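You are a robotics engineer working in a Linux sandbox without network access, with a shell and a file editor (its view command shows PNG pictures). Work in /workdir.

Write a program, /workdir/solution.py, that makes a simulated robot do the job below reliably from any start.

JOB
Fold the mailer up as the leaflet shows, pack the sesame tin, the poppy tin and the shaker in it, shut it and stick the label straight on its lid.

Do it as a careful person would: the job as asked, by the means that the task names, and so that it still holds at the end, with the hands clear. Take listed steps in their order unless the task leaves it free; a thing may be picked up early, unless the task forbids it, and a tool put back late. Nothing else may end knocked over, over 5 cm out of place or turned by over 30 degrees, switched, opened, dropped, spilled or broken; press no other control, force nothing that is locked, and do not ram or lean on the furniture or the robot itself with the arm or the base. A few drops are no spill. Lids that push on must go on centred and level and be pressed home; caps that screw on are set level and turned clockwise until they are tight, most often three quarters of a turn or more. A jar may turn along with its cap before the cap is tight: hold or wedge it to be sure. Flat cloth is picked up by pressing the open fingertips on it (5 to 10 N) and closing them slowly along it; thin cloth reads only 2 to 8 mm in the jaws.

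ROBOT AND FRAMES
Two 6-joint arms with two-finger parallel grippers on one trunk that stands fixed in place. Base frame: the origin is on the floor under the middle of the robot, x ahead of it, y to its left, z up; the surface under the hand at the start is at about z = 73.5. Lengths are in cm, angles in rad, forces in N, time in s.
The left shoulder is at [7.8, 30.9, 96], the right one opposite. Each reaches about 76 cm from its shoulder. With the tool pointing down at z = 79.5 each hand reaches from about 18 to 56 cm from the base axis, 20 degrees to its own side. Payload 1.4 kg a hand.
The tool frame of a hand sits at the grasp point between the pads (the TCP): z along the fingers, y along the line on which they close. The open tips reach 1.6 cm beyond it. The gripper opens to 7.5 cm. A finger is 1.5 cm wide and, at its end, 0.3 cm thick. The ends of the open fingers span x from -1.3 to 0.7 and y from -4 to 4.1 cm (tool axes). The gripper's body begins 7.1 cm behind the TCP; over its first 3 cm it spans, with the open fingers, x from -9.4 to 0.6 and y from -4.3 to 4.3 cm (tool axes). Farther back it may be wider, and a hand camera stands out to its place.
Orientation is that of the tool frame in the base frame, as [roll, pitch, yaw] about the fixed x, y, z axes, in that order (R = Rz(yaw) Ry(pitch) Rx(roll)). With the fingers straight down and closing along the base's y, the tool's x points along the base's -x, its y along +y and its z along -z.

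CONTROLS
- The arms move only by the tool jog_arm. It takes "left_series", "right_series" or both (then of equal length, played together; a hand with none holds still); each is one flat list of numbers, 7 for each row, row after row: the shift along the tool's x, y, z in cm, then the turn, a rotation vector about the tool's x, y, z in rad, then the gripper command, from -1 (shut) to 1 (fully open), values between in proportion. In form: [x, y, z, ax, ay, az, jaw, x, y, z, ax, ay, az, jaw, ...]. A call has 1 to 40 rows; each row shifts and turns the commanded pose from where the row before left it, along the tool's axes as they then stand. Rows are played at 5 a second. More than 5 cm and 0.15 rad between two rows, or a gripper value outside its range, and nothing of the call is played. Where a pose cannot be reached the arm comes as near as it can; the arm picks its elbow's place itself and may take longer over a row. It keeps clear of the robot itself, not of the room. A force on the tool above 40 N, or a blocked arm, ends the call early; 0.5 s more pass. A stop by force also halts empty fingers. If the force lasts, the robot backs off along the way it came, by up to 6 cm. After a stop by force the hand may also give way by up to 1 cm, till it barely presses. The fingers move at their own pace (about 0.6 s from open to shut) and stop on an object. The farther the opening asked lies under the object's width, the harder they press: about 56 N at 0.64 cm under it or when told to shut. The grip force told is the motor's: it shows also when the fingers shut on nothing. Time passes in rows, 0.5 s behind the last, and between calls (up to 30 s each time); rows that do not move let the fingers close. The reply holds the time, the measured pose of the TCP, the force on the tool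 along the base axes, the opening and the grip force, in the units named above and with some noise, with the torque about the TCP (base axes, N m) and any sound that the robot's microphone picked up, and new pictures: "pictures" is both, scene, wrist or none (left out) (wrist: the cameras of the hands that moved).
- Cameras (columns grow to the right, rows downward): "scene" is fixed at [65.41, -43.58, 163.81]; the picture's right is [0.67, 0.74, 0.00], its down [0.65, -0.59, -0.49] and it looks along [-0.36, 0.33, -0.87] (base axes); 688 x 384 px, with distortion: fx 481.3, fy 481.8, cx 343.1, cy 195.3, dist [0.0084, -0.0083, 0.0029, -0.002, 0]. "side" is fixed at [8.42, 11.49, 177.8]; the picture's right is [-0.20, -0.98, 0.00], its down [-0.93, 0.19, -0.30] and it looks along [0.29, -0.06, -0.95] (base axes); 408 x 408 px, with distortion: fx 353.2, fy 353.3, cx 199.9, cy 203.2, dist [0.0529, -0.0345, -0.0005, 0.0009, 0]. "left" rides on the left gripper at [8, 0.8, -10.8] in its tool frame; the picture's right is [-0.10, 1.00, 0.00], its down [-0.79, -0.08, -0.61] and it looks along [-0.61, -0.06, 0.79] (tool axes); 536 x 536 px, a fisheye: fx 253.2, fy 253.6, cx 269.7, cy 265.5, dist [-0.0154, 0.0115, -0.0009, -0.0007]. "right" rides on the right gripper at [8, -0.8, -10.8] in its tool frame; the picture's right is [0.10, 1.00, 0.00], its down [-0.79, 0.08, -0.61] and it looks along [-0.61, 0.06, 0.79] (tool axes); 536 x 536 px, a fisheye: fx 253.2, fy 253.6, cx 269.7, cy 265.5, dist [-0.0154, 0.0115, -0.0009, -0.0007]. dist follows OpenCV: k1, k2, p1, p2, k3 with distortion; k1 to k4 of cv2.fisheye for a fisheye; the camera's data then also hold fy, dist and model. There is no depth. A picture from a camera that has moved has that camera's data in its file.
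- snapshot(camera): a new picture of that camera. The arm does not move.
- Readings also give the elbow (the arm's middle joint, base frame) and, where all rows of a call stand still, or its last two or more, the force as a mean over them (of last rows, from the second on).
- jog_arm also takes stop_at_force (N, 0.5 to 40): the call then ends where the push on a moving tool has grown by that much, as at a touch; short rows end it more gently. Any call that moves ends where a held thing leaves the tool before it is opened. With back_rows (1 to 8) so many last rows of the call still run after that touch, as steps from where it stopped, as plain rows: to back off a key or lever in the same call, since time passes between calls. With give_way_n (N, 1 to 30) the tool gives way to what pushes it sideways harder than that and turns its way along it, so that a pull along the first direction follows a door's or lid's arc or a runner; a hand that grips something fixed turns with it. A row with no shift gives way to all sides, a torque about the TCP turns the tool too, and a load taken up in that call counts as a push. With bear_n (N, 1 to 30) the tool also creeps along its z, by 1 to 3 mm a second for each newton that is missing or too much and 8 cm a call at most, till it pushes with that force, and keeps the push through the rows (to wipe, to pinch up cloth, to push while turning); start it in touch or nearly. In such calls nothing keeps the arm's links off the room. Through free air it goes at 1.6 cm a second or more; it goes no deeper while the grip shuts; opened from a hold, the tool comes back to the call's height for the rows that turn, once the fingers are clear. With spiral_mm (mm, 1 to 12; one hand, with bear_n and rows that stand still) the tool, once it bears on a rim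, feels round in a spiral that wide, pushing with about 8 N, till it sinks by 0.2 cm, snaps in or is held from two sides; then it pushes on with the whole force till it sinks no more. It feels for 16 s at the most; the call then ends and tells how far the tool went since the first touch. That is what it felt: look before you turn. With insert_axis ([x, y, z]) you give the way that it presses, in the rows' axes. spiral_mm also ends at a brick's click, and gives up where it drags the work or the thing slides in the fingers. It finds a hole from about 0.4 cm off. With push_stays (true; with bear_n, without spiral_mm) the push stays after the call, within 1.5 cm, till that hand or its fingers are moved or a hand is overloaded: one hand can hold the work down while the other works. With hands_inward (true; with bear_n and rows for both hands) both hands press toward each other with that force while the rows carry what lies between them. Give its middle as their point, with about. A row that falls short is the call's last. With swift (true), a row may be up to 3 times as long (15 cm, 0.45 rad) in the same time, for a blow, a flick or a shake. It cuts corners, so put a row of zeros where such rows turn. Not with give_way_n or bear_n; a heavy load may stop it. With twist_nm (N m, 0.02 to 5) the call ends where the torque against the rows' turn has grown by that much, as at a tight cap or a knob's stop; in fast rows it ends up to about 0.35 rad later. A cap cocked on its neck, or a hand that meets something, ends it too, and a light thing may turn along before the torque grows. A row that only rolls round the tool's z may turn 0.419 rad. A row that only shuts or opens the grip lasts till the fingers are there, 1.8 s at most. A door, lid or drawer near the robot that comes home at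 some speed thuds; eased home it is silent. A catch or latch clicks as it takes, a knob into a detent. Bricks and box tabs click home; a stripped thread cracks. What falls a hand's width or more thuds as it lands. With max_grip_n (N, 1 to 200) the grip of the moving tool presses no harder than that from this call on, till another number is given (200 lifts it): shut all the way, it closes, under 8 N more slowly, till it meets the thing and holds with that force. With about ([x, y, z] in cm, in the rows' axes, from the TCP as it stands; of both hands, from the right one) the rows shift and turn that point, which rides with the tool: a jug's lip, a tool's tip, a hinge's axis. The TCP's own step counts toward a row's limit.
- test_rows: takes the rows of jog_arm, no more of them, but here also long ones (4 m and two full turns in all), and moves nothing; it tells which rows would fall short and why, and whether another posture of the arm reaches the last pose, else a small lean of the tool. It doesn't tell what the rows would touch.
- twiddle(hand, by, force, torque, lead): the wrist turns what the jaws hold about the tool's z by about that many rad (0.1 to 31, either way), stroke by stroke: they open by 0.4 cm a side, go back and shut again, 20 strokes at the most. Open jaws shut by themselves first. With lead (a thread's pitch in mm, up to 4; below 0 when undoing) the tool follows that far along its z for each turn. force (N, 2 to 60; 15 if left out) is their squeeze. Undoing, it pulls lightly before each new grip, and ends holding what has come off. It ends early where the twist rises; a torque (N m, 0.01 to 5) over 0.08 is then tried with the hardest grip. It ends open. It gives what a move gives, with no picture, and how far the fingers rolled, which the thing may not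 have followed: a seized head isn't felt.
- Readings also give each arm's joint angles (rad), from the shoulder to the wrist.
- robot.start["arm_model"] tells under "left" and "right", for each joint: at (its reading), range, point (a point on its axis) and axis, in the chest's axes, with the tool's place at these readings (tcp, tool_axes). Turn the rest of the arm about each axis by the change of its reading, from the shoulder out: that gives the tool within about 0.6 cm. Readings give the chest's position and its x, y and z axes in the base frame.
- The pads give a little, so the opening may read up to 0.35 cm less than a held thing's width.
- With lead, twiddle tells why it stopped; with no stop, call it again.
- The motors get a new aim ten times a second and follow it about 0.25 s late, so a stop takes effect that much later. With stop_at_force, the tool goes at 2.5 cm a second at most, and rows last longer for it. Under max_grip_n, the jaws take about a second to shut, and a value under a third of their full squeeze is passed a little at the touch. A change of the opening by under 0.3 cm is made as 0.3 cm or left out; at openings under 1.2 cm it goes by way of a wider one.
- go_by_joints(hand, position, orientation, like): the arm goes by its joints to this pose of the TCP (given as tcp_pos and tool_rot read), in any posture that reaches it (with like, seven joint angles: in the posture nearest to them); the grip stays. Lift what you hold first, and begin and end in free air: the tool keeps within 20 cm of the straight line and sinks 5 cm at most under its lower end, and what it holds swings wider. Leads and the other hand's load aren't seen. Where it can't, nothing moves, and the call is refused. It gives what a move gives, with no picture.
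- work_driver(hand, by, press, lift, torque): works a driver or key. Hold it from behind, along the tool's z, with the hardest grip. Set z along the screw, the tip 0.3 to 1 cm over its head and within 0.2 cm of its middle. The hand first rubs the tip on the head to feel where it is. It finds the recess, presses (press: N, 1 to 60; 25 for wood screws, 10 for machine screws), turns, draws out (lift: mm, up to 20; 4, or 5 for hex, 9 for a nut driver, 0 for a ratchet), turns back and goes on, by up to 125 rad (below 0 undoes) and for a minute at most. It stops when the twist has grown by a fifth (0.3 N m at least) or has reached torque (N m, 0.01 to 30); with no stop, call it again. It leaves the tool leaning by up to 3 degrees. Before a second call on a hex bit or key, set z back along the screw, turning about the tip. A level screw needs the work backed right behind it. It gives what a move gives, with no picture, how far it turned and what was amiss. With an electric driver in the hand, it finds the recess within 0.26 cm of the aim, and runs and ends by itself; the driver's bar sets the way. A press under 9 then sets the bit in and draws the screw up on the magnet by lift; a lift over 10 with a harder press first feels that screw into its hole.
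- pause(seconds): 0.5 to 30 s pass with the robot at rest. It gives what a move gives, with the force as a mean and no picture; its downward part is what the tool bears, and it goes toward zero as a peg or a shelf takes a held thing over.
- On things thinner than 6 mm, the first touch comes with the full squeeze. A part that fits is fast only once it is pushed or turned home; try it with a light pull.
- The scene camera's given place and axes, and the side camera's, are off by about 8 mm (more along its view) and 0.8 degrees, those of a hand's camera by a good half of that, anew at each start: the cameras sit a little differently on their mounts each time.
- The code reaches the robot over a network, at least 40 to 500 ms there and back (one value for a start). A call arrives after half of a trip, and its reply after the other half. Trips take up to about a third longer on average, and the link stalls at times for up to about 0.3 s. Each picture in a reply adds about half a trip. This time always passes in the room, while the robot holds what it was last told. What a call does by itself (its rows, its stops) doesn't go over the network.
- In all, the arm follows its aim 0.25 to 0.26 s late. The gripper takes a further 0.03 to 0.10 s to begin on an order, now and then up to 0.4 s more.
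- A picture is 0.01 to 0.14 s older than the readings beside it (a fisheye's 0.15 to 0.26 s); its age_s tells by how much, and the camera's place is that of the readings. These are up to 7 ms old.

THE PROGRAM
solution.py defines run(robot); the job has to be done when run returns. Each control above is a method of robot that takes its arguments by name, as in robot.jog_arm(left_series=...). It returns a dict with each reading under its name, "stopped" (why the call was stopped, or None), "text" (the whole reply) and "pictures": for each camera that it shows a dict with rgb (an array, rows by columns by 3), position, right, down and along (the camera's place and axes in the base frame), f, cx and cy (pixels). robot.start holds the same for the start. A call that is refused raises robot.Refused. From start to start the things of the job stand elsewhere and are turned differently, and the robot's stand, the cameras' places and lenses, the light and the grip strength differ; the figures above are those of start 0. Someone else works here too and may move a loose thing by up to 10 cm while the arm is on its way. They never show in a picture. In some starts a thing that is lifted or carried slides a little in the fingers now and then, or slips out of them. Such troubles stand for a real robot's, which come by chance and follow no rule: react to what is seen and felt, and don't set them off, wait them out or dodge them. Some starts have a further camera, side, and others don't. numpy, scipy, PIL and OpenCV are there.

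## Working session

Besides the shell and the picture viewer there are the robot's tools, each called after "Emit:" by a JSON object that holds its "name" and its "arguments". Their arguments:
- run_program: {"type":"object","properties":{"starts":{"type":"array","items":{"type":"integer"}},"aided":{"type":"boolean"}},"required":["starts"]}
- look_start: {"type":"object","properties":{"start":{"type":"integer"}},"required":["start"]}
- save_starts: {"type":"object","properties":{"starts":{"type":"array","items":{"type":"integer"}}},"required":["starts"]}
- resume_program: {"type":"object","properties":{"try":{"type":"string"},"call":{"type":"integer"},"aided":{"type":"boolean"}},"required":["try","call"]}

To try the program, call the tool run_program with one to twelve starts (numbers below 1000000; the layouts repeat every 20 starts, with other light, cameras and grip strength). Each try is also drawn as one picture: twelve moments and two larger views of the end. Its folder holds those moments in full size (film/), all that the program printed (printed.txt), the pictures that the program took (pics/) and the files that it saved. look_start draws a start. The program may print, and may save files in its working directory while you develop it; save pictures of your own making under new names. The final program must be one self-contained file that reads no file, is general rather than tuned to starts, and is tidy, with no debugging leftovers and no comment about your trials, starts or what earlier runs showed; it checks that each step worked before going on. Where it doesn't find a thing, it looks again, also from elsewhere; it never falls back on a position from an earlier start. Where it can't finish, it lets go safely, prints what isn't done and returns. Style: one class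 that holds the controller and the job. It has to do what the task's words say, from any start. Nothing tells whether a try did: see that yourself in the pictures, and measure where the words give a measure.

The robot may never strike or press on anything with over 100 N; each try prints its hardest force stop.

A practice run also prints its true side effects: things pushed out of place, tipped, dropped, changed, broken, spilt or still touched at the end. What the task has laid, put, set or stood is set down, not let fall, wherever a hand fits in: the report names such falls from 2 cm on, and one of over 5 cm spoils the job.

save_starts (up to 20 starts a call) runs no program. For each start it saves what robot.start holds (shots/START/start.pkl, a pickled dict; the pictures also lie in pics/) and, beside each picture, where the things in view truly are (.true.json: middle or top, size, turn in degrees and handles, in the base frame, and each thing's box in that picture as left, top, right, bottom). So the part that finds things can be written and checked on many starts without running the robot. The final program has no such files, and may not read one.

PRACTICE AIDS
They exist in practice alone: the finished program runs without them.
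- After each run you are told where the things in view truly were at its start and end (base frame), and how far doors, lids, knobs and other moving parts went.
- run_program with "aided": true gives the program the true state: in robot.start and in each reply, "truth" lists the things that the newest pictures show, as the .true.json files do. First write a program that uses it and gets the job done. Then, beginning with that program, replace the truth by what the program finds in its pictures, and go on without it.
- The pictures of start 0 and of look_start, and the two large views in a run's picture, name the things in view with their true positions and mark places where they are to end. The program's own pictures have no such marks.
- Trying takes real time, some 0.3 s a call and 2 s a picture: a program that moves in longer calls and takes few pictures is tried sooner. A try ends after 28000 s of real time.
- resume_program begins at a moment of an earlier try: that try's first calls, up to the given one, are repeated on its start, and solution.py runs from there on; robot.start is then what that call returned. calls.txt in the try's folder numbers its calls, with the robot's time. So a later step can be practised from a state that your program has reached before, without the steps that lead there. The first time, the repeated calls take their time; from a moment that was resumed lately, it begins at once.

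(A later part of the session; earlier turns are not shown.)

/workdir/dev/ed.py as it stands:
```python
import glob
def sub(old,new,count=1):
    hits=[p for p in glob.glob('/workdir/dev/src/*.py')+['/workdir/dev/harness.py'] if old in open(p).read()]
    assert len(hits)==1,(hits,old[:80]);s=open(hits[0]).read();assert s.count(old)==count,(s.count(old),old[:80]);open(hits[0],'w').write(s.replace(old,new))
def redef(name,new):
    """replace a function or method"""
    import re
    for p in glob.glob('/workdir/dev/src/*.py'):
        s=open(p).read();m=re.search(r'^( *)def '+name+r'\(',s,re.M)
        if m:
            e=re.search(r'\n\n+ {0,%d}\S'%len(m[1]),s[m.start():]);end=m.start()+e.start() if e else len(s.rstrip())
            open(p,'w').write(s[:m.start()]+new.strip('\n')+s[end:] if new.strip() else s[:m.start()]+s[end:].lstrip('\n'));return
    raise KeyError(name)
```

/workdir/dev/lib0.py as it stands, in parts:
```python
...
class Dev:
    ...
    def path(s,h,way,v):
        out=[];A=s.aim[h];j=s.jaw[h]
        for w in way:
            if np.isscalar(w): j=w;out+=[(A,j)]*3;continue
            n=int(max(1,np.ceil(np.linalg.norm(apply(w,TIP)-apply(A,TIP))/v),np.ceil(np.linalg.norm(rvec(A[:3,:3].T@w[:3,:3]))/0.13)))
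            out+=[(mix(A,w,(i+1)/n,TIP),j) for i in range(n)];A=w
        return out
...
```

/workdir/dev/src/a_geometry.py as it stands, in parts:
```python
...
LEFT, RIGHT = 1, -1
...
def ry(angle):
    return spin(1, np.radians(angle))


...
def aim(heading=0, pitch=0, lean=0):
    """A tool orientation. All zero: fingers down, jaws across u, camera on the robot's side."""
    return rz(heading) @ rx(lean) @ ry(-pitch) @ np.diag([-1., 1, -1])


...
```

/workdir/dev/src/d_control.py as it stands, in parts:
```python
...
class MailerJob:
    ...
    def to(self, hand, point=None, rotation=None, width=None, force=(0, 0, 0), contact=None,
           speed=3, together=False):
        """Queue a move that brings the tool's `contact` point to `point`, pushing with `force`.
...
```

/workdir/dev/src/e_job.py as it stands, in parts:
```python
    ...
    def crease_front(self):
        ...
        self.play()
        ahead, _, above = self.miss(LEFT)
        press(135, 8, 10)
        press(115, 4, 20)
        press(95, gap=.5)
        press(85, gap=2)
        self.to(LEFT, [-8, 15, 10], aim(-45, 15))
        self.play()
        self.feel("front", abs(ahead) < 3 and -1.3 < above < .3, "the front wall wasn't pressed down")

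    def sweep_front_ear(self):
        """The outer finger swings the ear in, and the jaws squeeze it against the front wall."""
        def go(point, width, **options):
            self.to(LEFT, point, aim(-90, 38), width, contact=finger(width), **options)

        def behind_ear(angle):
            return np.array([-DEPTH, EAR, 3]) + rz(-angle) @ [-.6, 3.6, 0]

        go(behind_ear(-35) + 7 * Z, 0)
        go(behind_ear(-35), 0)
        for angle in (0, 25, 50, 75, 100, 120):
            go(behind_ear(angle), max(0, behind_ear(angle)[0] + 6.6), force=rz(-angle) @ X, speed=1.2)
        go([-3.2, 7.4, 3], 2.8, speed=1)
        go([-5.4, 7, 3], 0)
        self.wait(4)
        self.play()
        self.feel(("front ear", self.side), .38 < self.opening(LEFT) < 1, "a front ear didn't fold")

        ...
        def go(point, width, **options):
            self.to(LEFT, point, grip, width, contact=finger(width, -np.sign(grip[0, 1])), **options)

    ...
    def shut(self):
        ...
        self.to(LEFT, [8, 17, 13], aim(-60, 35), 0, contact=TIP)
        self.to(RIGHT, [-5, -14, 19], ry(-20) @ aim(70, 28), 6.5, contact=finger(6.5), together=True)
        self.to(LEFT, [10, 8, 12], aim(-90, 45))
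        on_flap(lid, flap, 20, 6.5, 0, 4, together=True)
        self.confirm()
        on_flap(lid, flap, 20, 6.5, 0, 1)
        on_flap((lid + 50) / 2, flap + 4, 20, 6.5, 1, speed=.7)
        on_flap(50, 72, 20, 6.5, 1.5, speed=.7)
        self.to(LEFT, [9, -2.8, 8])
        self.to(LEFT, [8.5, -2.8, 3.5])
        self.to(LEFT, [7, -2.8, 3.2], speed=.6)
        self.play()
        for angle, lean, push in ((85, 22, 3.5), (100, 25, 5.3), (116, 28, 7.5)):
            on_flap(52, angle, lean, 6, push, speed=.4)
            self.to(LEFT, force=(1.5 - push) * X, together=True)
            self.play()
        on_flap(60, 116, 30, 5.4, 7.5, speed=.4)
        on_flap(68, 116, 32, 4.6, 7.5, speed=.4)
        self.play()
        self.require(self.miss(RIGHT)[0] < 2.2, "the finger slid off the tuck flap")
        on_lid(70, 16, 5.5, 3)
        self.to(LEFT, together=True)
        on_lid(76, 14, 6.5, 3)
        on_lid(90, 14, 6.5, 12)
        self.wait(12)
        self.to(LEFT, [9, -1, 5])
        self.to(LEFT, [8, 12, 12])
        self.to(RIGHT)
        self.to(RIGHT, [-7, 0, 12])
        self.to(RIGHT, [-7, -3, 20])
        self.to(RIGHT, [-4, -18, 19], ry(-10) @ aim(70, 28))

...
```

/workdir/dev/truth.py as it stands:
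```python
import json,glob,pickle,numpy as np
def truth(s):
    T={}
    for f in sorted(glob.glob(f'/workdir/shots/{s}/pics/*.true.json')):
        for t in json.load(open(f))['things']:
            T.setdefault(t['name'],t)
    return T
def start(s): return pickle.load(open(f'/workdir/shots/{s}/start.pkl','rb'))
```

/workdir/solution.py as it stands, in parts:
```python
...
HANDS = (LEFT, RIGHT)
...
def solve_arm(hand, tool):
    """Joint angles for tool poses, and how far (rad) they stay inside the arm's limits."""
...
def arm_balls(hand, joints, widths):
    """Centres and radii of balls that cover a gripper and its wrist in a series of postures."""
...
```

```bash
cd /workdir/dev; G='!!' N=6 W=200 ./sh.py 063:31,33,24,27 13 | sed 's/ [ps][a-z]*=([^)]*)//g'; N=9 ./sh.py 063:31,33,24,27 13 | sed 's/ [ps][a-z]*=([^)]*)//g'; grep -h "near the other arm\|out of reach" ../runs/063_start3[13]/calls.txt | head -5; ls ../runs/063_start31; head -c 600 ../runs/063_start31/calls.txt
```

```text
#### 063_start31
166 shut !! right hand SHORT: row 2 (row 2: the arm would meet the other arm; short by .3 cm and .017 rad) re[-1.1 -.7 -.8]w6.0 TF=116
167 regain_command !! stopped in row 2 (left hand): the force on the tool changed by as much as was asked; the commanded pose now li [.7, -.6, -.5] le[1 .2 .5]w0.0 L=54 M=(43.3,4.5,4,0) TF=97 poppyt=(
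174 shut !! stopped in row 3 (left hand): the arm was blocked (hand on something outside); the commanded pose is now the m [-.2, -1.0, -1.1] [-.5, 1.1, 1.1] le[1.1 .1 .6]w0.0 re[-1.7 -.8 -.8]w6.0 L=48
181 shut !! right hand SHORT: row 1 (row 1: the arm would meet the other arm; short by .6 cm and .035 rad) re[-.9 -.9 -.5]w6.0
182 regain_command !! stopped in row 2 (left hand): the force on the tool changed by as much as was asked; the commanded pose now li [-.2, -.1, -.6] le[1 .1 .6]w0.0 L=49 M=(42.1,4.5,10,0) TF=98 poppyt
189 shut !! right hand SHORT: row 1 (row 1: the arm would meet the other arm; short by .9 cm and .035 rad) re[-1.1 -1.1 -.6]w6.0
#### 063_start33
147 shut !! right hand SHORT: row 1 (row 1: the arm would meet the other arm; short by .8 cm and .035 rad) re[-1.3 -.7 -.5]w6.0 TF=112
148 regain_command !! stopped in row 2 (left hand): the force on the tool changed by as much as was asked; the commanded pose now li [-.4, .5, .3] le[.9 .1 .2]w0.0 L=52 M=(42,6.7,6,0) TF=96 poppyt=(43
154 shut !! right hand SHORT: row 2 (row 2: the arm would meet the other arm; short by .5 cm and .035 rad) re[-.7 -.8 -.4]w6.0 TF=101
155 regain_command !! stopped in row 2 (left hand): the force on the tool changed by as much as was asked; the commanded pose now li [-1.5, 1.2, .0] le[.5 0 .4]w0.0 M=(41.5,6.7,9,0) TF=91 poppyt=(42.5
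161 shut !! stopped in row 3 (left hand): the arm was blocked (hand on something outside); the commanded pose is now the m [.1, .4, -.8] [-.4, -.8, .6] le[.8 0 .5]w0.0 re[-1.4 -.3 -.5]w6.2 M=(41.5,6.5
167 shut !! stopped in row 3 (left hand): the arm was blocked (hand on something outside); the commanded pose is now the m [.4, .6, .7] [-.8, -1.1, -.1] le[.9 0 .4]w0.0 re[-1.6 -.5 -.8]w6.0 L=54 M=(41
#### 063_start24

#### 063_start27

#### 063_start31
== 13 shut the lid call 161 t 778 1585 | P[42.7 4.4 3.6]
162 confirm L=35 | S208 .95 [-.1 -.2 .4]
163 shut re[-.5 -.2 -.5] L=54 TF=78
164 shut re[-.7 -.4 -.9]w6.0 L=58 TF=90
165 shut re[-.4 -.6 -1]w6.0 TF=110
166 shut !! right hand SHORT: row 2 (row 2: the arm would meet the other arm; short by .3 cm and .017 rad) re[-1.1 -.7 -.8]w6.0 TF=116
167 regain_command !! stopped in row 2 (left hand): the force on the tool changed by as much as was asked; the commanded pose now li [.7, -.6, -.5] le[1 .2 .5]w0.0 L=54 M=(43.3,4.5,4,0) TF=97 sesame=(44.7,-1
FAIL shut the lid a pose was out of reach
168 let_go le[-.6 0 -.3]w2.0 M=(42.1,4.5,6,0)
#### 063_start33
== 13 shut the lid call 142 t 690 1432 | P[41.4 6.5 5.2]
143 confirm L=33 | S296 .94 [.1 -.1 .3]
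144 shut re[-.6 -.2 -.3] L=51 TF=77
145 shut re[-.4 -.4 -.6]w6.0 L=54 TF=91
146 shut re[-.1 -.6 -.7]w6.0 M=(41.3,6.6,6,0) TF=110
147 shut !! right hand SHORT: row 1 (row 1: the arm would meet the other arm; short by .8 cm and .035 rad) re[-1.3 -.7 -.5]w6.0 TF=112
148 regain_command !! stopped in row 2 (left hand): the force on the tool changed by as much as was asked; the commanded pose now li [-.4, .5, .3] le[.9 .1 .2]w0.0 L=52 M=(42,6.7,6,0) TF=96 sesame=(43.8,1.4,
FAIL shut the lid a pose was out of reach
149 let_go le[-.7 .3 -.4]w2.0 M=(41.2,6.6,7,0)
#### 063_start24
== 13 shut the lid call 140 t 720 1524 | P[42 10.6 3.6]
141 confirm L=32 | S265 .93 [0 -.2 -.1]
142 shut re[-.5 -.4 -.5] L=51 TF=78
143 shut re[-.4 -.6 -1]w6.0 L=55 TF=91
144 shut re[-.1 -.6 -.9]w6.0 TF=108
145 shut re[-.5 -.7 -.9]w6.0 M=(42,10.6,5,0) TF=116
146 shut re[0 -.8 -.2]w4.5 L=68 M=(42.2,10.7,5,0)
147 act le[.5 -.1 .1]w0.0 L=91 M=(41.4,10.1,5,0) RLW=99
148 act
#### 063_start27
== 13 shut the lid call 138 t 678 1392 | P[41 6.9 7]
139 confirm L=34 | S391 .95 [0 -.2 0]
140 shut L=50 TF=78
141 shut re[-.3 -.1 -.5]w6.3 L=53 TF=88
142 shut re[0 -.5 -.7]w6.0 L=50 TF=109
143 shut re[-.4 -.7 -.7]w6.0 M=(40.7,6.9,8,0) TF=116
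144 shut re[.2 -.8 .3]w4.8 L=62 M=(40.9,6.9,8,0)
145 act L=91 M=(40.2,6.4,8,0)
146 act
calls.pkl
calls.txt
film
film.png
keep.pkl
log.txt
mem.pkl
pics
printed.txt
solution.py
1 2.7 s jog_arm
2 5.8 s jog_arm
3 9.1 s jog_arm
4 12.4 s jog_arm
5 17.3 s jog_arm
6 21.8 s jog_arm
7 24.6 s jog_arm
8 28.8 s jog_arm
9 31.7 s jog_arm
10 36.4 s jog_arm
11 46.9 s jog_arm
12 51.5 s jog_arm
13 55.8 s jog_arm
14 58.2 s jog_arm
15 61.1 s jog_arm
16 64.2 s jog_arm
17 67.9 s jog_arm
18 72.2 s jog_arm
19 75.9 s jog_arm
20 79.0 s jog_arm
21 82.2 s jog_arm
22 86.6 s jog_arm
23 90.7 s jog_arm
24 95.2 s jog_arm
25 98.2 s jog_arm
26 101.9 s jog_arm
27 107.0 s jog_arm
28 111.4 s jog_arm
29 116.5 s jog_arm
30 123.8 s jog_arm
31 126.2 s jog_arm
32 132.6 s jog_arm
33 141.4 s jog_arm
34 147.3 s
```

```bash
cd /workdir/dev; cat > t21.py <<'E'
import sys,pickle,glob
sys.path.insert(0,'/workdir')
from solution import *
np.set_printoptions(precision=1,suppress=True)
for s,cs in ((22,(135,136,137)),(24,(145,146)),(27,(143,144)),(25,(136,)),(31,(165,166,181,189)),(33,(146,147,154))):
    C=pickle.load(open(f'/workdir/runs/063_start{s}/calls.pkl','rb'))
    for c in cs:
        last={}
        for k in range(c): last.update(C[k])
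        B={h:arm_balls(h,solve_arm(h,last[h][0])[0],np.array(last[h][4])) for h in HANDS}
        D=np.linalg.norm(B[1][0][:,None]-B[-1][0][None],axis=-1)-B[1][1][:,None]-B[-1][1][None]
        i,j=np.unravel_index(D.argmin(),D.shape)
        print(s,c,round(D.min(),1),i,j,B[1][0][i],B[-1][0][j],[ (last[h][0]-last[h][1])[:3,3] for h in HANDS])
E
python3 t21.py; sed -n '/def shut/,/the label$/p' src_062/e_job.py
```

```text
22 135 -0.9 9 4 [43.6  4.8 88.6] [42.4  4.5 87. ] [array([-2.8, -0. , -0.8]), array([ 1.7, -0.8,  0.1])]
22 136 -1.0 9 4 [42.7  4.7 88.3] [44.7  4.4 88.4] [array([-4.5,  0. , -1.2]), array([ 3.5, -0.8,  1.2])]
22 137 -1.3 9 4 [42.7  4.7 88.3] [43.1  5.  86.6] [array([-4.5,  0. , -1.2]), array([ 3.8, -0.1,  2.1])]
24 145 -1.1 9 4 [43.8  9.5 88.8] [45.6  9.2 89.5] [array([-4.7, -0.2, -1.1]), array([ 3.6, -0.6,  1.4])]
24 146 -1.9 9 4 [43.8  9.5 88.8] [43.9  9.7 87.8] [array([-4.7, -0.2, -1.1]), array([ 3.7, -0.1,  2.2])]
27 143 -1.3 9 4 [43.3  6.7 88.8] [44.5  5.6 89.1] [array([-4.7, -0.5, -1. ]), array([ 3.5, -0. ,  1.5])]
27 144 -1.4 9 4 [43.3  6.7 88.8] [43.   5.9 87.5] [array([-4.7, -0.5, -1. ]), array([3.6, 0.5, 2. ])]
25 136 -1.7 9 4 [44.7  5.1 88.9] [43.9  6.2 88.7] [array([-2.8, -0.5, -0.9]), array([ 1.3, -0.4,  0.2])]
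31 165 -0.2 9 4 [45.4  3.1 88.9] [43.6  5.1 89.6] [array([-3.1, -0.2, -0.9]), array([ 1.7, -0.5,  0.4])]
31 166 0.4 1 6 [46.1 12.  98.4] [42.2  9.5 96.1] [array([-4.8, -0.3, -1.4]), array([ 3.8, -0.4,  1.9])]
31 181 0.1 1 6 [44.  12.6 98.3] [40.6  9.7 96.3] [array([-4.8, -0.5, -1.5]), array([3.5, 0.1, 1.7])]
31 189 -0.1 1 6 [42.6 13.  98.2] [39.7  9.7 96.5] [array([-4.7, -0.6, -1.5]), array([3.7, 0.6, 2. ])]
33 146 -1.1 9 4 [43.6  4.8 89. ] [43.   6.5 88.6] [array([-3.1, -0.4, -0.7]), array([ 1.5, -0.5,  0.1])]
33 147 0.0 16 3 [48.1  5.1 87.6] [46.4  6.5 88.2] [array([-4.7, -0.4, -1.1]), array([ 3.9, -0.3,  1.5])]
33 154 -1.1 9 4 [43.5  4.8 89. ] [42.9  6.6 88.7] [array([-2.9, -0.3, -1. ]), array([ 1.8, -0.3, -0.1])]
    def shut(self):
        """With the left hand as a backstop, one finger tucks the flap in and the other presses the lid."""
        crease, grip = np.array([DEPTH, 0, WALL + CARD / 2]), aim(90, 28)
        lid, flap = self.shape["lid"], self.shape["flap"]

        def on_flap(lid, flap, lean, width, push, up=0, **options):
            point = crease + LID * ry(-lid) @ Z + ry(-lid - flap) @ [CARD / 2, 0, 4] + up * Z
            self.to(RIGHT, point, ry(-lean) @ grip, width, force=push * ry(-lid - flap) @ [-1, 0, .2],
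                    contact=finger(width), **options)

        def on_lid(lid, lean, width, push):
            self.to(RIGHT, crease + ry(-lid) @ [CARD / 2, 0, 7.2], ry(-lean) @ grip, width,
                    force=-push * Z, contact=finger(width, -1), speed=.45)

        self.to(LEFT, [8, 17, 13], aim(-60, 35), 0, contact=TIP)
        self.to(RIGHT, [-5, -14, 19], ry(-20) @ aim(70, 28), 6.5, contact=finger(6.5), together=True)
        self.to(LEFT, [10, 8, 12], aim(-90, 45))
        on_flap(lid, flap, 20, 6.5, 0, 4, together=True)
        self.confirm()
        on_flap(lid, flap, 20, 6.5, 0, 1)
        on_flap((lid + 50) / 2, flap + 4, 20, 6.5, 1, speed=.7)
        on_flap(50, 72, 20, 6.5, 1.5, speed=.7)
        self.to(LEFT, [9, 0, 8])
        self.to(LEFT, [8.5, 0, 3.5])
        self.to(LEFT, [7, 0, 3.2], speed=.6)
        self.play()
        for angle, lean, push in ((85, 22, 3), (100, 25, 4.5), (116, 28, 6.5)):
            on_flap(52, angle, lean, 6, push, speed=.4)
            self.to(LEFT, force=(1.5 - push) * X, together=True)
        self.play()
        on_flap(60, 116, 30, 5.4, 6.5, speed=.4)
        on_flap(68, 116, 32, 4.6, 6.5, speed=.4)
        self.play()
        on_lid(70, 16, 5.5, 3)
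        self.to(LEFT, together=True)
        on_lid(76, 14, 6.5, 3)
        on_lid(90, 14, 6.5, 12)
        self.wait(12)
        self.to(LEFT, [9, 1, 5])
        self.to(LEFT, [8, 12, 12])
        self.to(RIGHT)
        self.to(RIGHT, [-3, 0, 16])

    # ------------------------------------------------------------ the label
```

```bash
cd /workdir/dev; N=9 ./sh.py 062 13 | sed 's/ [ps][a-z]*=([^)]*)//g' | grep -v '^####$' | head -70
```

```text
#### 062_start1

#### 062_start2

#### 062_start4
== 13 shut the lid call 118 t 593 1367 | P[41.8 10.8 3.8]
119 confirm L=33 | S279 .92 [-.2 -.4 -.6]
120 shut L=51 TF=76
121 shut le[-1.1 -.2 .2]w0.0 re[1 -1.3 -.8]w5.9 L=34 M=(41.3,10.7,10,0) TF=106
122 shut re[2.7 -1.2 1.4]w4.8 M=(41.1,10.7,9,0) TF=112
123 act L=27 M=(37.4,10.3,6,0) TF=58
124 act le[-.5 -.1 -.3] re[1.2 .8 1.2] L=29 M=(45.5,-7.2,-64,0) TF=44 | S391 .95 [-.3 -.7 -.6] L=29~1/29 TF=88~15/44 | P[41 8 -6]
125 confirm !! stopped in row 5 (right hand): the held thing left the tool; the commanded pose is now the measured one [-1.3, 1.0, -.2] [-.8, -1.8, .2] le[-.1 -.5 -.3] re[-.9 -7.8 3.2]w4.5 L=60 M=(39.2,-9.6,-53,0) TF=-1 poppyt=(40
126 confirm re[-.5 1 2.5]w4.5 L=64 M=(46.5,-7.2,-59,0) TF=-4 | S320 .77 [-.3 -.5 -.7]
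#### 062_start6

#### 062_start9
== 13 shut the lid call 125 t 656 1420 | P[40.6 7.2 2]
126 confirm L=34 | S426 .96 [.2 .9 1.1]
127 shut re[-.2 -.1 -.5] L=51 TF=78
128 shut re[.1 -.6 -.4]w6.0 M=(40.4,6.1,4,0) TF=116
129 shut re[.6 -.9 .4]w4.0 L=68 M=(41.1,6,7,0)
130 act L=92 M=(39.7,5.4,9,0) TF=88
131 act RLW=98 | S413 .97 [.3 .9 .9] L=87~2/92? TF=88~1/88?
#### 062_start10

#### 062_start11

#### 062_start14

#### 062_start15

#### 062_start17
== 13 shut the lid call 117 t 565 1310 | P[41.7 7.2 5.5]
118 confirm L=32 | S450 .98 [-.7 .2 -.1]
119 shut L=54 TF=79
120 shut re[-.2 -1.2 -1]w5.9 L=59 M=(42.9,7,11,0) TF=116
121 shut re[.5 -1.4 0]w4.8 L=70 M=(43.1,7,12,0)
122 act L=92 M=(42.4,6.8,12,0) TF=88
123 act | S436 .93 [-.7 .1 -.4] L=88~2/92? TF=87~1/88?
#### 062_start18

#### 062_start19
```

```bash
cd /workdir/dev; cat > t21.py <<'E'
import sys,pickle,glob
sys.path.insert(0,'/workdir')
from solution import *
np.set_printoptions(precision=1,suppress=True)
for s,cs in ((22,(136,137)),(24,(145,146)),(27,(143,144)),(25,(136,)),(31,(165,166,181,189)),(33,(146,147,154))):
    C=pickle.load(open(f'/workdir/runs/063_start{s}/calls.pkl','rb'))
    for c in cs:
        last={}
        for k in range(c): last.update(C[k])
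        B={h:arm_balls(h,solve_arm(h,last[h][0])[0],np.array(last[h][4])) for h in HANDS}
        D=np.linalg.norm(B[1][0][:,None]-B[-1][0][None],axis=-1)-B[1][1][:,None]-B[-1][1][None]
        print(s,c,*[f'{i},{j}:{D[i,j]:.1f}' for i,j in zip(*np.where(D<1.2))])
E
python3 t21.py; cat dry2.py
```

```text
22 136 9,4:-1.0 9,5:0.5 16,3:0.5 16,4:0.7
22 137 9,4:-1.3 9,5:-0.6 9,7:0.1
24 145 9,3:1.1 9,4:-1.1 9,5:0.8 16,3:0.4 16,4:1.1
24 146 9,4:-1.9 9,5:-0.1 9,7:0.4
27 143 9,3:1.0 9,4:-1.3 9,5:0.2
27 144 9,4:-1.4 9,5:-0.4
25 136 9,3:0.4 9,4:-1.7 9,7:0.6
31 165 9,3:0.3 9,4:-0.2
31 166 1,6:0.4 9,3:1.2 9,4:0.7
31 181 1,6:0.1 9,4:0.9
31 189 1,6:-0.1
33 146 9,3:0.9 9,4:-1.1 9,7:0.1
33 147 1,6:0.1 9,4:0.5 9,11:1.1 16,3:0.0
33 154 9,3:0.8 9,4:-1.1 9,7:0.1
"""dry run of the planner and all steps with a perfect robot and perfect eyes: dry2.py starts..."""
import sys,os,glob,time
exec(''.join(open(f).read() for f in sorted(glob.glob('/workdir/dev/src/*.py'))))
from truth import start,truth
np.set_printoptions(precision=1,suppress=True,linewidth=220)
LEAF={0:(62.5,-6,-2),1:(58.5,-7,3),2:(73,0,0),3:(67,3,0),4:(58.5,10,7),5:(64.5,-5.7,2),6:(60,-7,0),7:(63,-17,0),8:(66,0,-3),9:(61,-12,0),10:(63,-9,-2),11:(61,4,0),12:(65,-5,2),13:(60.5,4,0),14:(59.5,-7,-7),15:(69.5,8,0),16:(66.5,-12,0),17:(73,10,0),18:(67.5,-18,-2),19:(65,-1,0)}
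EDGE={2:25,17:24,10:19,19:19,8:19,3:19,5:19,12:19,15:19}
class R:
    def __init__(s,n): s.start=start(n);s.r={**s.start,'text':'click','stopped':None}
class D(MailerJob):
    def send(s,series,**k):
        s.reply=s.robot.r;s.n+=1;s.t+=.7+.2*len(next(iter(series.values())))
    def true_pose(s,h): return s.reached[h].tool if hasattr(s,'reached') else super().true_pose(h)
    def take_rows(s,stride=1):
        rows=super().take_rows(stride)
        if s.rehearsal is None and rows: s.rows+=[{**s.reached,**r} for r in rows];s.card.append(rim_points(s.shape))
        return rows
    def measure2(s): pass
    def photograph(s): s.play();s.views={1:0,-1:0}
    def holds(s,c): return True
    def require(s,c,t):
        if 'spot' in t: assert c
    def find_goods(s,v,n): return n
    def find_feeder(s,v): return True
    def measure(s,spread,guesses=({},)): return SimpleNamespace(shape={**s.shape,**guesses[0]},points=999,share=1)
    def label_is_on(s): return True
    def trim_command(s): pass
    def set_aside(s,n,w=None): super().set_aside(n,w);s.notes.append(n[:3]+str(s.goods[n]))
    def carry(s,p):
        super().carry(p)
        if s.rehearsal is None: s.notes.append('->'+str(p[-1]))
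    def search_blank(s,v): return s.true
    def fit_loosely(s,v,sh): return None
    def setup(s,n):
        T=truth(n);m=T['mailer'];s.true={**FLAT,'x':m['centre'][0],'y':m['centre'][1],'yaw':m['yaw']+90};s.n=s.t=0
        s.goods={k:np.array(T[k]['centre'][:2]) for k in GOODS};s.label=np.array([*T['label']['centre'][:2],T['label']['yaw']+90]);s.leaflet=on_table(*LEAF[n])
        g=plane(WORK_AREA,0,MAP_STEP);s.table=(g[...,0]>EDGE.get(n,15))&(g[...,1]<55)
    def survey(s):
        s.photograph=lambda:(s.play(),setattr(s,'views',{h:SimpleNamespace() for h in HANDS}))
        try: super().survey()
        except Exception: pass
        s.shape=s.true;s.set_place(s.place())
def one(n,verbose):
    d=D(R(n));d.setup(n);t0=time.time();out=[]
    for what,step in d.steps():
        d.rows=[];d.card=[];d.notes=[];step();d.play()
        if not d.rows: continue
        sp,B=d.margins(SimpleNamespace(rows=d.rows,card=[rim_points(d.shape)] if 'find' in what else d.card))
        hh=(np.linalg.norm(B[1][0][:,:,None]-B[2][0][:,None],axis=-1)-B[1][1][:,None]-B[2][1]).min()
        w=[f'{k}:{v:.1f}' for k,v in zip('lJ lT rJ rT cF cL lF lL rF rL HH'.split(),[*sp,hh]) if v<LIM]
        if w or verbose: out.append(' '.join([what.replace(' the ',' ').replace(' a ',' '),*(d.notes if verbose else []),*w]))
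    print(n,f'calls {d.n} t {d.t:.0f} cpu {time.time()-t0:.0f}',('\n  ' if verbose else ' | ').join(['']+out),flush=True)
LIM=float(os.environ.get('LIM',1))
if __name__=='__main__':
    from multiprocessing import Pool
    A=[int(x) for x in sys.argv[1:]] or range(20);Pool(2).starmap(one,[(n,len(A)<3) for n in A],1)
```

```bash
cd /workdir/dev; cat > p.py <<'E'
from ed import *
sub("""        self.to(LEFT, [10, 8, 12], aim(-90, 45))
""","""        self.to(LEFT, [9, 8, 12], ry(12) @ aim(-90, 37))
""")
sub("""        self.to(LEFT, [9, -2.8, 8])
        self.to(LEFT, [8.5, -2.8, 3.5])
        self.to(LEFT, [7, -2.8, 3.2], speed=.6)
""","""        self.to(LEFT, [8.5, -1, 8])
        self.to(LEFT, [8, -1, 4.5])
        self.to(LEFT, [6.3, -1, 4.2], speed=.6)
""")
sub("""        self.to(LEFT, [9, -1, 5])
        self.to(LEFT, [8, 12, 12])""","""        self.to(LEFT, [8.5, 0, 6])
        self.to(LEFT, [8, 12, 12], aim(-90, 37))""")
E
python3 p.py; V=1 N=8 W=200 ./sh.py 063:20,24,23,27,22 5 | sed 's/ [ps][a-z]*=([^)]*)//g' | grep -v '^==' 
```

```text
#### 063_start20
53 confirm l[-1.4 12.6 2.7]e[-.4 .1 -.1]w0.0 r[-1.1 -12.7 2.5]e[-.1 -.2 -.3]w0.0 | SEE 321 .78 [34.4 3.7 -2.2] err [0 .1 -.2]
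54 act l[-4.8 19.5 14]e[-.2 -.1 0] r[.5 -20.2 13.9]e[-.1 -.1 -.1] M=(34.6,3.7,-3,0) | SEE 447 .97 [34.8 3.8 -3.1] err [.2 .1 -.1] | PLACE [35 4 -7.5] .0 [9 2.1 7.5 5.5 9 9 9 9 9 9]
55 confirm l[-1.3 12.5 2.6]e[-.3 0 -.1]w0.0 r[-1 -12.6 2.5]e[0 -.1 -.3]w0.0 | SEE 336 .83 [34.6 3.8 -3.4] err [0 .1 -.4]
56 act l[-5 19.6 14]e[-.4 0 0] r[.6 -20.2 13.9]e[-.1 -.1 -.1] M=(34.7,3.8,-4,0) | SEE 442 .97 [34.9 3.8 -3.7] err [.2 0 .3] | PLACE [35 4 -7.5] .0 [9 2.1 7.5 5.5 9 9 9 9 9 9]
57 confirm l[-1.5 12.5 2.9]e[-.5 0 .1]w0.0 r[-1.4 -12.7 2.7]e[-.4 -.2 -.1]w0.0 | SEE 325 .79 [34.7 3.8 -4] err [0 0 0]
58 act l[-5 19.6 14.1]e[-.4 0 .1] r[.6 -20.3 13.9]e[-.1 -.2 -.1] | SEE 440 .96 [34.9 3.8 -4] err [.1 0 0]
59 confirm l[-3.7 20.1 14.1]e[-.4 .1 .1] r[-8.2 -1.6 8.9]e[.1 -.1 -.2]w5.0 BW=45 | SEE 323 .86 [35 3.9 -3.9] err [.2 .1 .1]
#### 063_start24
45 confirm l[.3 12.3 2.8]e[-.1 -.2 0]w0.0 r[-1.3 -12.6 2.8]e[-.3 -.1 0]w0.0 | SEE 362 .87 [30.8 1.9 6.2] err [-.1 -.1 .2]
46 act l[-4.1 19.5 14]e[-.1 -.3 0] r[-2.3 -20.2 14]e[-.3 -.1 0] LBE=83 M=(36.2,3.7,0,0) | SEE 467 .98 [36.3 3.7 -.2] err [.1 0 -.2] | PLACE [36.3 3.7 -.2] .0 [9 1.4 2.9 6.8 2.4 7.9 9 9 9 9]
47 confirm l[-2.5 20 14]e[-.1 -.3 0] r[-8.3 -1.3 9.2]e[0 .2 .1]w4.9 BW=41 | SEE 378 .9 [36.3 3.7 -.1] err [.1 0 -.1]
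48 confirm l[-2.5 20 14]e[-.1 -.3 0] r[-5.6 3.3 4.8]e[.4 .8 1.1]w0.2 FW=79 M=(36.8,4.6,0,4) | SEE 323 .78 [37.3 4.7 .2] err [.5 .1 .2]
49 crease_front l[-2.4 8.7 3.5]e[.3 -.3 .1]w0.0 r[-2.5 2.7 2.5]e[.5 .2 0]w0.3 BW=38 FW=139 LFE=-5 M=(37.7,4.8,0,0) RFE=-5
50 crease_front l[-1.9 8.7 3]e[.4 -.3 .1]w0.0 r[-3.1 -8.1 12.1]e[-.1 -.1 .1]w2.5 BW=36 FW=146 LFE=-20 RFE=-20
51 crease_front l[-1.5 8.7 2.3]e[.2 -.3 .3]w0.0 FW=155 LFE=-49 RFE=-49
#### 063_start23
49 confirm l[-1.2 12.7 2.6]e[-.2 .2 -.2]w0.0 r[-1 -12.3 2.6]e[0 .2 -.1]w0.0 | SEE 322 .75 [34.5 2.5 4.2] err [.1 .2 -.8]
50 act l[-4.4 19.8 13.8]e[-.3 .1 -.2] r[-.2 -20.4 14]e[-.3 -.3 0] M=(34.9,3,1,0) | SEE 479 .94 [35 3.4 .3] err [.1 .4 -.7] | PLACE [35 4 -6] .0 [9 1.9 7.7 4.9 9 9 9 9 9 9]
51 confirm l[-1.3 12.6 2.5]e[-.3 .1 -.2]w0.0 r[-1.1 -12.3 2.8]e[-.1 .2 0]w0.0 | SEE 318 .75 [35 3.2 0] err [.1 .2 -1]
52 act l[-4.3 19.8 13.8]e[-.2 .2 -.2] r[0 -20.3 13.9]e[-.1 -.2 -.1] M=(35,3.2,-1,0) | SEE 464 .91 [35.2 3.6 -1.2] err [.2 .4 -.2] | PLACE [35 4 -6] .0 [9 1.9 7.7 4.9 9 9 9 9 9 9]
53 confirm l[-1.2 12.3 2.5]e[-.2 -.2 -.3]w0.0 r[-1 -12.5 2.6]e[0 0 -.2]w0.0 | SEE 317 .75 [35.2 3.4 -1.4] err [.2 .2 -.4]
54 act l[-4.1 19.9 13.7]e[-.1 .2 -.3] r[-.1 -20.2 13.9]e[-.2 -.1 -.1] M=(35.1,3.4,-2,0) | SEE 463 .91 [35.3 3.7 -2.2] err [.2 .3 -.2]
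55 confirm l[-3.1 20.4 13.7]e[0 .2 -.3] r[-8.2 -1.6 9.2]e[.1 -.1 .1]w5.1 BW=44 | SEE 329 .8 [35.3 3.7 -2.1] err [.2 .3 -.1]
#### 063_start27
53 confirm l[-1.3 12.6 2.4]e[-.3 .1 -.4]w0.0 r[-1.2 -12.6 2.8]e[-.2 -.1 0]w0.0 | SEE 377 .92 [33.5 4.5 -.9] err [.2 -.1 .1]
54 act l[-4.3 19.7 13.8]e[-.2 0 -.2] r[-.2 -20.3 14]e[-.3 -.2 0] | SEE 449 .97 [33.8 4.5 -.7] err [.4 0 .3] | PLACE [35 4 -6] .0 [8.2 1.9 6.5 5.3 9 9 9 9 9 9]
55 confirm l[-1 12.4 2.6]e[0 -.1 -.2]w0.0 r[-1.1 -12.6 2.8]e[-.1 -.1 0]w0.0 | SEE 360 .86 [33.7 4.5 -1.3] err [.3 0 -.3]
56 act l[-4.3 19.6 13.7]e[-.2 -.1 -.3] r[-.1 -20.2 14.1]e[-.2 -.1 .1] M=(33.5,4.5,-1,0) | SEE 453 .97 [33.8 4.5 -1] err [.3 0 0] | PLACE [35 4 -6] .0 [8.3 1.9 6.5 5.3 9 9 9 9 9 9]
57 confirm l[-1.2 12.6 2.7]e[-.2 .1 -.1]w0.0 r[-1.1 -12.6 2.8]e[-.1 -.1 0]w0.0 | SEE 369 .91 [33.8 4.5 -1.5] err [.3 0 -.5]
58 act l[-4 19.7 13.8]e[.1 0 -.2] r[-.1 -20.1 14.1]e[-.2 0 .1] | SEE 447 .97 [33.8 4.5 -1] err [.3 0 0]
59 confirm l[-1.1 19.5 13.8]e[0 0 -.2] r[-8.4 -1.6 9.1]e[-.1 -.1 0]w5.0 BW=44 | SEE 369 .9 [33.8 4.5 -.7] err [.3 0 .3]
#### 063_start22
55 confirm l[-1.1 12.5 2.6]e[-.1 0 -.2]w0.0 r[-1.2 -12.5 2.8]e[-.2 0 0]w0.0 | SEE 361 .92 [36.3 -.3 9.6] err [.2 0 .6]
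56 act l[-5.1 19.3 13.9]e[0 -.1 -.1] r[1.2 -20 14.3]e[0 .1 .3] M=(35.5,2.1,-2,0) | SEE 497 .98 [35.8 2 -2.7] err [.3 -.1 -.7] | PLACE [35.8 2 -2.7] .1 [9 1.3 4.2 6.3 9 9 9 9 9 9]
57 confirm l[-3.8 20.7 13.9]e[-.1 -.1 -.1] r[-8.6 -1.6 9.1]e[-.2 -.1 -.1]w5.1 BW=44 | SEE 409 .95 [35.7 2.3 -2.6] err [.2 .2 -.6]
58 confirm l[-3.8 20.7 13.9]e[-.1 -.1 -.1] r[-5.4 3.4 4.9]e[.5 .9 1.1]w0.2 FW=79 M=(36.2,2.8,-2,4) | SEE 337 .85 [36.7 3.1 -2.6] err [.5 .3 -.6]
59 crease_front l[-3 9 3.5]e[-.2 0 .2]w0.0 r[-2.8 2.8 2.9]e[.2 .3 .4]w0.2 BW=38 FW=139 LFE=-6 M=(36.5,3.1,-2,0) RFE=-6
60 crease_front l[-2.6 9 3]e[-.3 0 .1]w0.0 r[-3.1 -7.9 12.2]e[-.1 .1 .2]w2.5 BW=36 FW=147 LFE=-22 RFE=-22
61 crease_front l[-2.1 8.9 2.2]e[-.4 -.1 .2]w0.0 FW=158 LFE=-57 RFE=-57
```

```bash
cd /workdir/dev; G='crease_front|FAIL' V=1 W=130 ./sh.py 063 5 | sed 's/ [ps][a-z]*=([^)]*)//g; s/ r\[[^w]*w[0-9.]*//; s/crease_front//; s/ RFE=[-0-9]*//' | awk '/^####/{printf "\n%s",$2;next} /FW=1[45]|FAIL/{printf " |%s",$0}' | sed 's/FAIL crease the front wall the front wall/FAIL/g; s/w0.0//g'; echo; python3 tab.py 063 6 confirm 1 FW,LFE,RFE; sed -n '/^def map_table/,/^def find_leaflet/p' src/c_finders.py
```

```text
063_start20 |62  l[-1.8 9 2.9]e[.5 0 .1] FW=145 LFE=-17 M=(36.3,4.6,-3,0) |63  l[-1.5 8.9 2.4]e[.3 -.1 .5] FW=152 LFE=-39 |(64) FAIL wasn't pressed down |69  l[-2.2 9.1 3.4]e[.6 .1 .1] BW=37 FW=140 M=(36.9,4.3,-3,1) |70  l[-1.6 9.1 2.7]e[.7 .1 -.2] FW=149 LFE=-30 M=(37,4.3,-3,0)
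063_start22 |60  l[-2.6 9 3]e[-.3 0 .1] BW=36 FW=147 LFE=-22 |61  l[-2.1 8.9 2.2]e[-.4 -.1 .2] FW=158 LFE=-57
063_start23 |58  l[-1.1 9.1 2.4]e[1.2 .1 -.5] BW=39 FW=141 LFE=-9 M=(38.9,2.7,-2,0) |59  l[-.8 9.1 2]e[.9 .1 .1] FW=148 LFE=-27
063_start24 |50  l[-1.9 8.7 3]e[.4 -.3 .1] BW=36 FW=146 LFE=-20 |51  l[-1.5 8.7 2.3]e[.2 -.3 .3] FW=155 LFE=-49 |(52) FAIL wasn't pressed down |60  l[-2.6 8.7 3.5]e[.2 -.3 .2] BW=34 FW=142 M=(37.1,3.4,-2,0) |61  l[-1.1 8.8 2.7]e[1.2 -.2 -.2] BW=37 FW=152 LFE=-43 M=(37.8,3.5,-2,0)
063_start25 |57  l[-1.5 9.1 2.9]e[.8 .1 0] FW=145 LFE=-18 M=(36.8,4.4,-1,0) |58  l[-1.3 9 2.4]e[.4 0 .5] FW=152 LFE=-39 |(59) FAIL wasn't pressed down |64  l[-2.2 9.2 3.2]e[.5 .2 -.1] BW=35 FW=140 M=(37.8,3.9,-1,0) |65  l[-1.7 9.2 2.7]e[.7 .2 -.2] BW=37 FW=149 LFE=-31 M=(38,3.9,-1,0)
063_start27 |62  l[-1.8 8.9 2.8]e[.5 -.1 -.1] FW=146 LFE=-20 |63  l[-1.4 8.9 2.1]e[.4 -.1 .1] FW=155 LFE=-50
063_start28 |73  l[-3 9.2 3.3]e[-.2 .2 -.1] BW=31 FW=140 LFE=-7 M=(35.2,3.8,-5,0) |74  l[-1.9 9.2 2.7]e[.4 .2 -.2] BW=36 FW=145 LFE=-19 M=(36,3.7,-7,0) |75  l[-1.7 9.1 2.2]e[0 .1 .3] FW=152 LFE=-38 |(76) FAIL wasn't pressed down |81  l[-2.3 9.1 3.3]e[.5 .1 0] BW=31 FW=141 M=(36.9,2.8,-9,0) |82  l[-1.1 9.1 2.7]e[1.2 .1 -.2] BW=38 FW=149 LFE=-31 M=(37.5,2.8,-9,0)
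063_start29 |62  l[-1.8 9.3 2.6]e[.5 .3 -.3] FW=142 LFE=-11 M=(37,4.4,-8,0) |63  l[-1.6 9.2 2]e[.2 .2 .1] FW=149 LFE=-29
063_start31 |61  l[-.3 8.6 2.9]e[2 -.4 0] FW=143 LFE=-14 M=(37.6,8,-1,0) |62  l[-.3 8.7 2.3]e[1.4 -.3 .3] FW=149 LFE=-30 |(63) FAIL wasn't pressed down |71  l[-1.5 9 3.3]e[1.2 0 -.1] FW=140 LFE=-13 M=(36.8,6.1,-7,0) |72  l[-.3 9 2.8]e[2 0 -.1] FW=147 LFE=-26 M=(37.6,6.1,-7,0) |73  l[0 9 2.2]e[1.7 0 .3] FW=154 LFE=-48
063_start32 |75  l[-2.4 9.2 3]e[-.1 .2 .1] FW=146 LFE=-20 M=(35.5,4.9,-8,0) |76  l[-2.1 9.1 2.3]e[-.3 .1 .4] FW=154 LFE=-45 |(77) FAIL wasn't pressed down |82  l[-2.7 9.2 3.5]e[0 .2 .2] FW=140 M=(35.6,4.2,-9,0) |83  l[-1.7 9.4 2.7]e[.7 .4 -.2] FW=149 LFE=-33 M=(36.2,4.3,-10,0) |84  l[-1.3 9.3 1.9]e[.4 .3 -.1] FW=159 LFE=-63
063_start33 |62  l[-2.4 9.4 3.3]e[.3 .4 0] BW=40 FW=140 LFE=-7 M=(35.3,3.5,-7,0) |63  l[-2 9.3 2.9]e[.3 .3 0] FW=145 LFE=-19 M=(35.4,3.5,-8,0) |64  l[-1.6 9.2 2.2]e[.1 .2 .2] FW=154 LFE=-47
063_start35
20 [.1 .1 .3] 74: 93 -32 -32
22 [.3 0 0] 64: 91 -31 -31
23 [.1 .3 -.4] 62: 86 -9 -10
24 [.2 0 .4] 65: 95 -38 -39
25 [.2 .1 .3] 69: 92 -31 -32
27 [.3 0 .5] 66: 90 -26 -26
28 [.1 0 .2] 86: 93 -32 -32
29 [.2 0 .5] 66: 87 -11 -11
31 [.1 .1 0] 76: 90 -22 -22
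32 [.1 .1 0] 87: 93 -31 -31
33 [.1 0 .2] 67: 89 -23 -23
def map_table(views):
    """A map of the work area that tells where bare table (or flat card) was seen."""
    grid = plane(WORK_AREA, 0, MAP_STEP)
    return sum(pick((abs(view.warmth - 1.4 * view.magenta) < .14) & (view.light > .5),
                    project(view, grid)) for view in views) > 1.5


def is_bare(table, points):
    """The map's values at a 2-D array of points."""
    return pick(table, (points[..., 1::-1] - WORK_AREA[2::-2]) / MAP_STEP)


def find_leaflet(table):
```

```bash
cd /workdir/dev; cat > p.py <<'E'
from ed import *
sub("-1.3 < above < .3","-1.3 < above < .9")
sub("""        go(behind_ear(-35) + 7 * Z, 0)
        go(behind_ear(-35), 0)
        for angle in (0, 25, 50, 75, 100, 120):""","""        go(behind_ear(-50) + 7 * Z, 0)
        go(behind_ear(-50), 0)
        for angle in (-25, 0, 25, 50, 75, 100, 120):""")
E
python3 p.py; N=48 W=190 ./sh.py 063:23 9-11 
```

```text
#### 063_start23
== 9 roll the left side wall call 76 t 364 794 | P[41.8 2 -1.2]
77 confirm | S392 .75 [.1 .2 -.2]
78 confirm re[1 .8 1.5]w0.2 BW=91 M=(42.4,1.4,6,0) RBE=97 | S351 .81 [.1 .2 -.6]
79 roll_side_wall LBE=91 LIW=7 LOW=90 LWT=80
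80 roll_side_wall le[.6 -.1 .3]w0.8 LFE=90 LIW=111 LWT=70
81 roll_side_wall le[.1 .2 -.5]w0.9 LIW=100 LWT=80
82 roll_side_wall !! heard: click, click le[-.5 0 -.6]w0.8 LIW=102
83 roll_side_wall le[-.8 .2 -.5]w0.9
84 roll_side_wall LIW=100
85 act RBE=91
86 act | S491 .92 [.2 .2 .2] BW=90~0/91? FW=86~2/86? LOW=69~5/90 LWT=77~10/79 LIW=94~15/100 | P[42.6 1.5 6.2]
87 confirm | S275 .67 [.2 .3 .2]
88 confirm re[.7 .3 .5]w0.2 FW=88 M=(42.5,1.5,7,1) RFE=91 ROW=16 | S296 .75 [.2 .2 .2]
89 roll_side_wall !! stopped in row 36 (left hand): the held thing left the tool; the commanded pose is now the measured one [1.2, -.8, -1.7] le[-.8 -.8 -.7]w3.1 M=(42.5,.6,8,0) RBE=93
90 roll_side_wall le[-.4 .1 -.6]w0.8 re[.5 .4 .4]w0.2 LIW=102 M=(42.2,1.5,8,0) RBE=91
91 roll_side_wall le[-.8 .3 -.4]w0.9
92 roll_side_wall lw0.8 LWT=78 M=(42.2,1.5,7,0)
93 roll_side_wall le[-.6 .4 -.5]w0.9
94 roll_side_wall lw0.8 M=(42.2,1.4,8,1)
95 roll_side_wall !! stopped in row 16 (left hand): the force on the tool passed its limit at 40 N (the readings are from after the [1.8, -.9, -.3] lw0.9 M=(42.2,1.4,8,0)
96 roll_side_wall le[-1.1 .3 -.6]w0.8 M=(42.1,1.6,8,1)
97 roll_side_wall le[-1.6 .8 -.9]w0.9 LIW=100 LWT=80 M=(41.9,1.6,8,0)
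FAIL roll the left side wall the tabs didn't click
98 let_go le[-1 .5 -.1]w2.9 M=(40.1,2.1,12,0) RBE=80
99 act le[-.5 .3 -.2] | S501 .95 [0 .2 -.3] BW=88~0/90? FW=82~1/88? LOW=77~3/90 LWT=60~11/80 LIW=94~15/99
== 10 roll the right side wall call 99 t 456 1033 | P[40.1 2.3 11.7]
100 confirm le[-.6 .4 -.5]w4.0 | S442 .91 [.1 .2 -.4]
101 confirm le[-.7 .4 -.3]w0.9 BW=88 M=(40,2.4,12,0) | S396 .91 [.2 .3 -.7]
102 roll_side_wall RBE=91 RIW=12 ROW=90 RWT=89
103 roll_side_wall rw0.8 M=(40.1,2.6,12,0) RIW=112 RWT=68
104 roll_side_wall re[-.5 .7 -.1]w0.9 RIW=101 RWT=79
105 roll_side_wall !! heard: click, click rw0.8
106 roll_side_wall re[-.8 .7 -.2]w0.9
107 roll_side_wall
108 act le[-.7 .3 -.3]w3.0 M=(40.2,2.4,12,0)
109 act | S489 .97 [.1 .3 -.7] BW=88~0/88? FW=85~1/88? ROW=91~2/90 RWT=86~15/79 RIW=94~15/100?
== 11 pack the tins and the shaker call 109 t 496 1135 | P[40.3 2.7 11.3]
110 pick_up
111 check_held le[-.2 0 -.5]w5.2 sesame=(53.5,50,79.5,0)
112 confirm sesame=(32,22.1,79.7,9) | S411 .87 [.1 .3 -.6]
113 check_held !! left hand SHORT: row 11 (row 11: the arm would meet the other arm; short by 2.7 cm and .017 rad) le[-1.9 .8 6.4]w5.2 sesame=(40.1,-3.4,82.2,15)
114 regain_command !! stopped in row 2 (left hand): the force on the tool changed by as much as was asked; the commanded pose now li [4.3, -3.2, -1.5] le[-2 .8 6.3]w5.2
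FAIL pack the sesame tin a pose was out of reach
115 check_held lw5.2 M=(45.2,3.8,11,84) sesame=(53.7,49.8,75,1)
116 let_go sesame=(53.6,49.8,74.7,0)
117 act | S196 .41 [6.2 1.4 -.9] BW=56~1/89?
118 act | S217 .43 [6.2 1.5 -1.4] BW=55~1/89?
119 act | S199 .41 [6.1 1.5 -1.1] BW=62~2/89?
```

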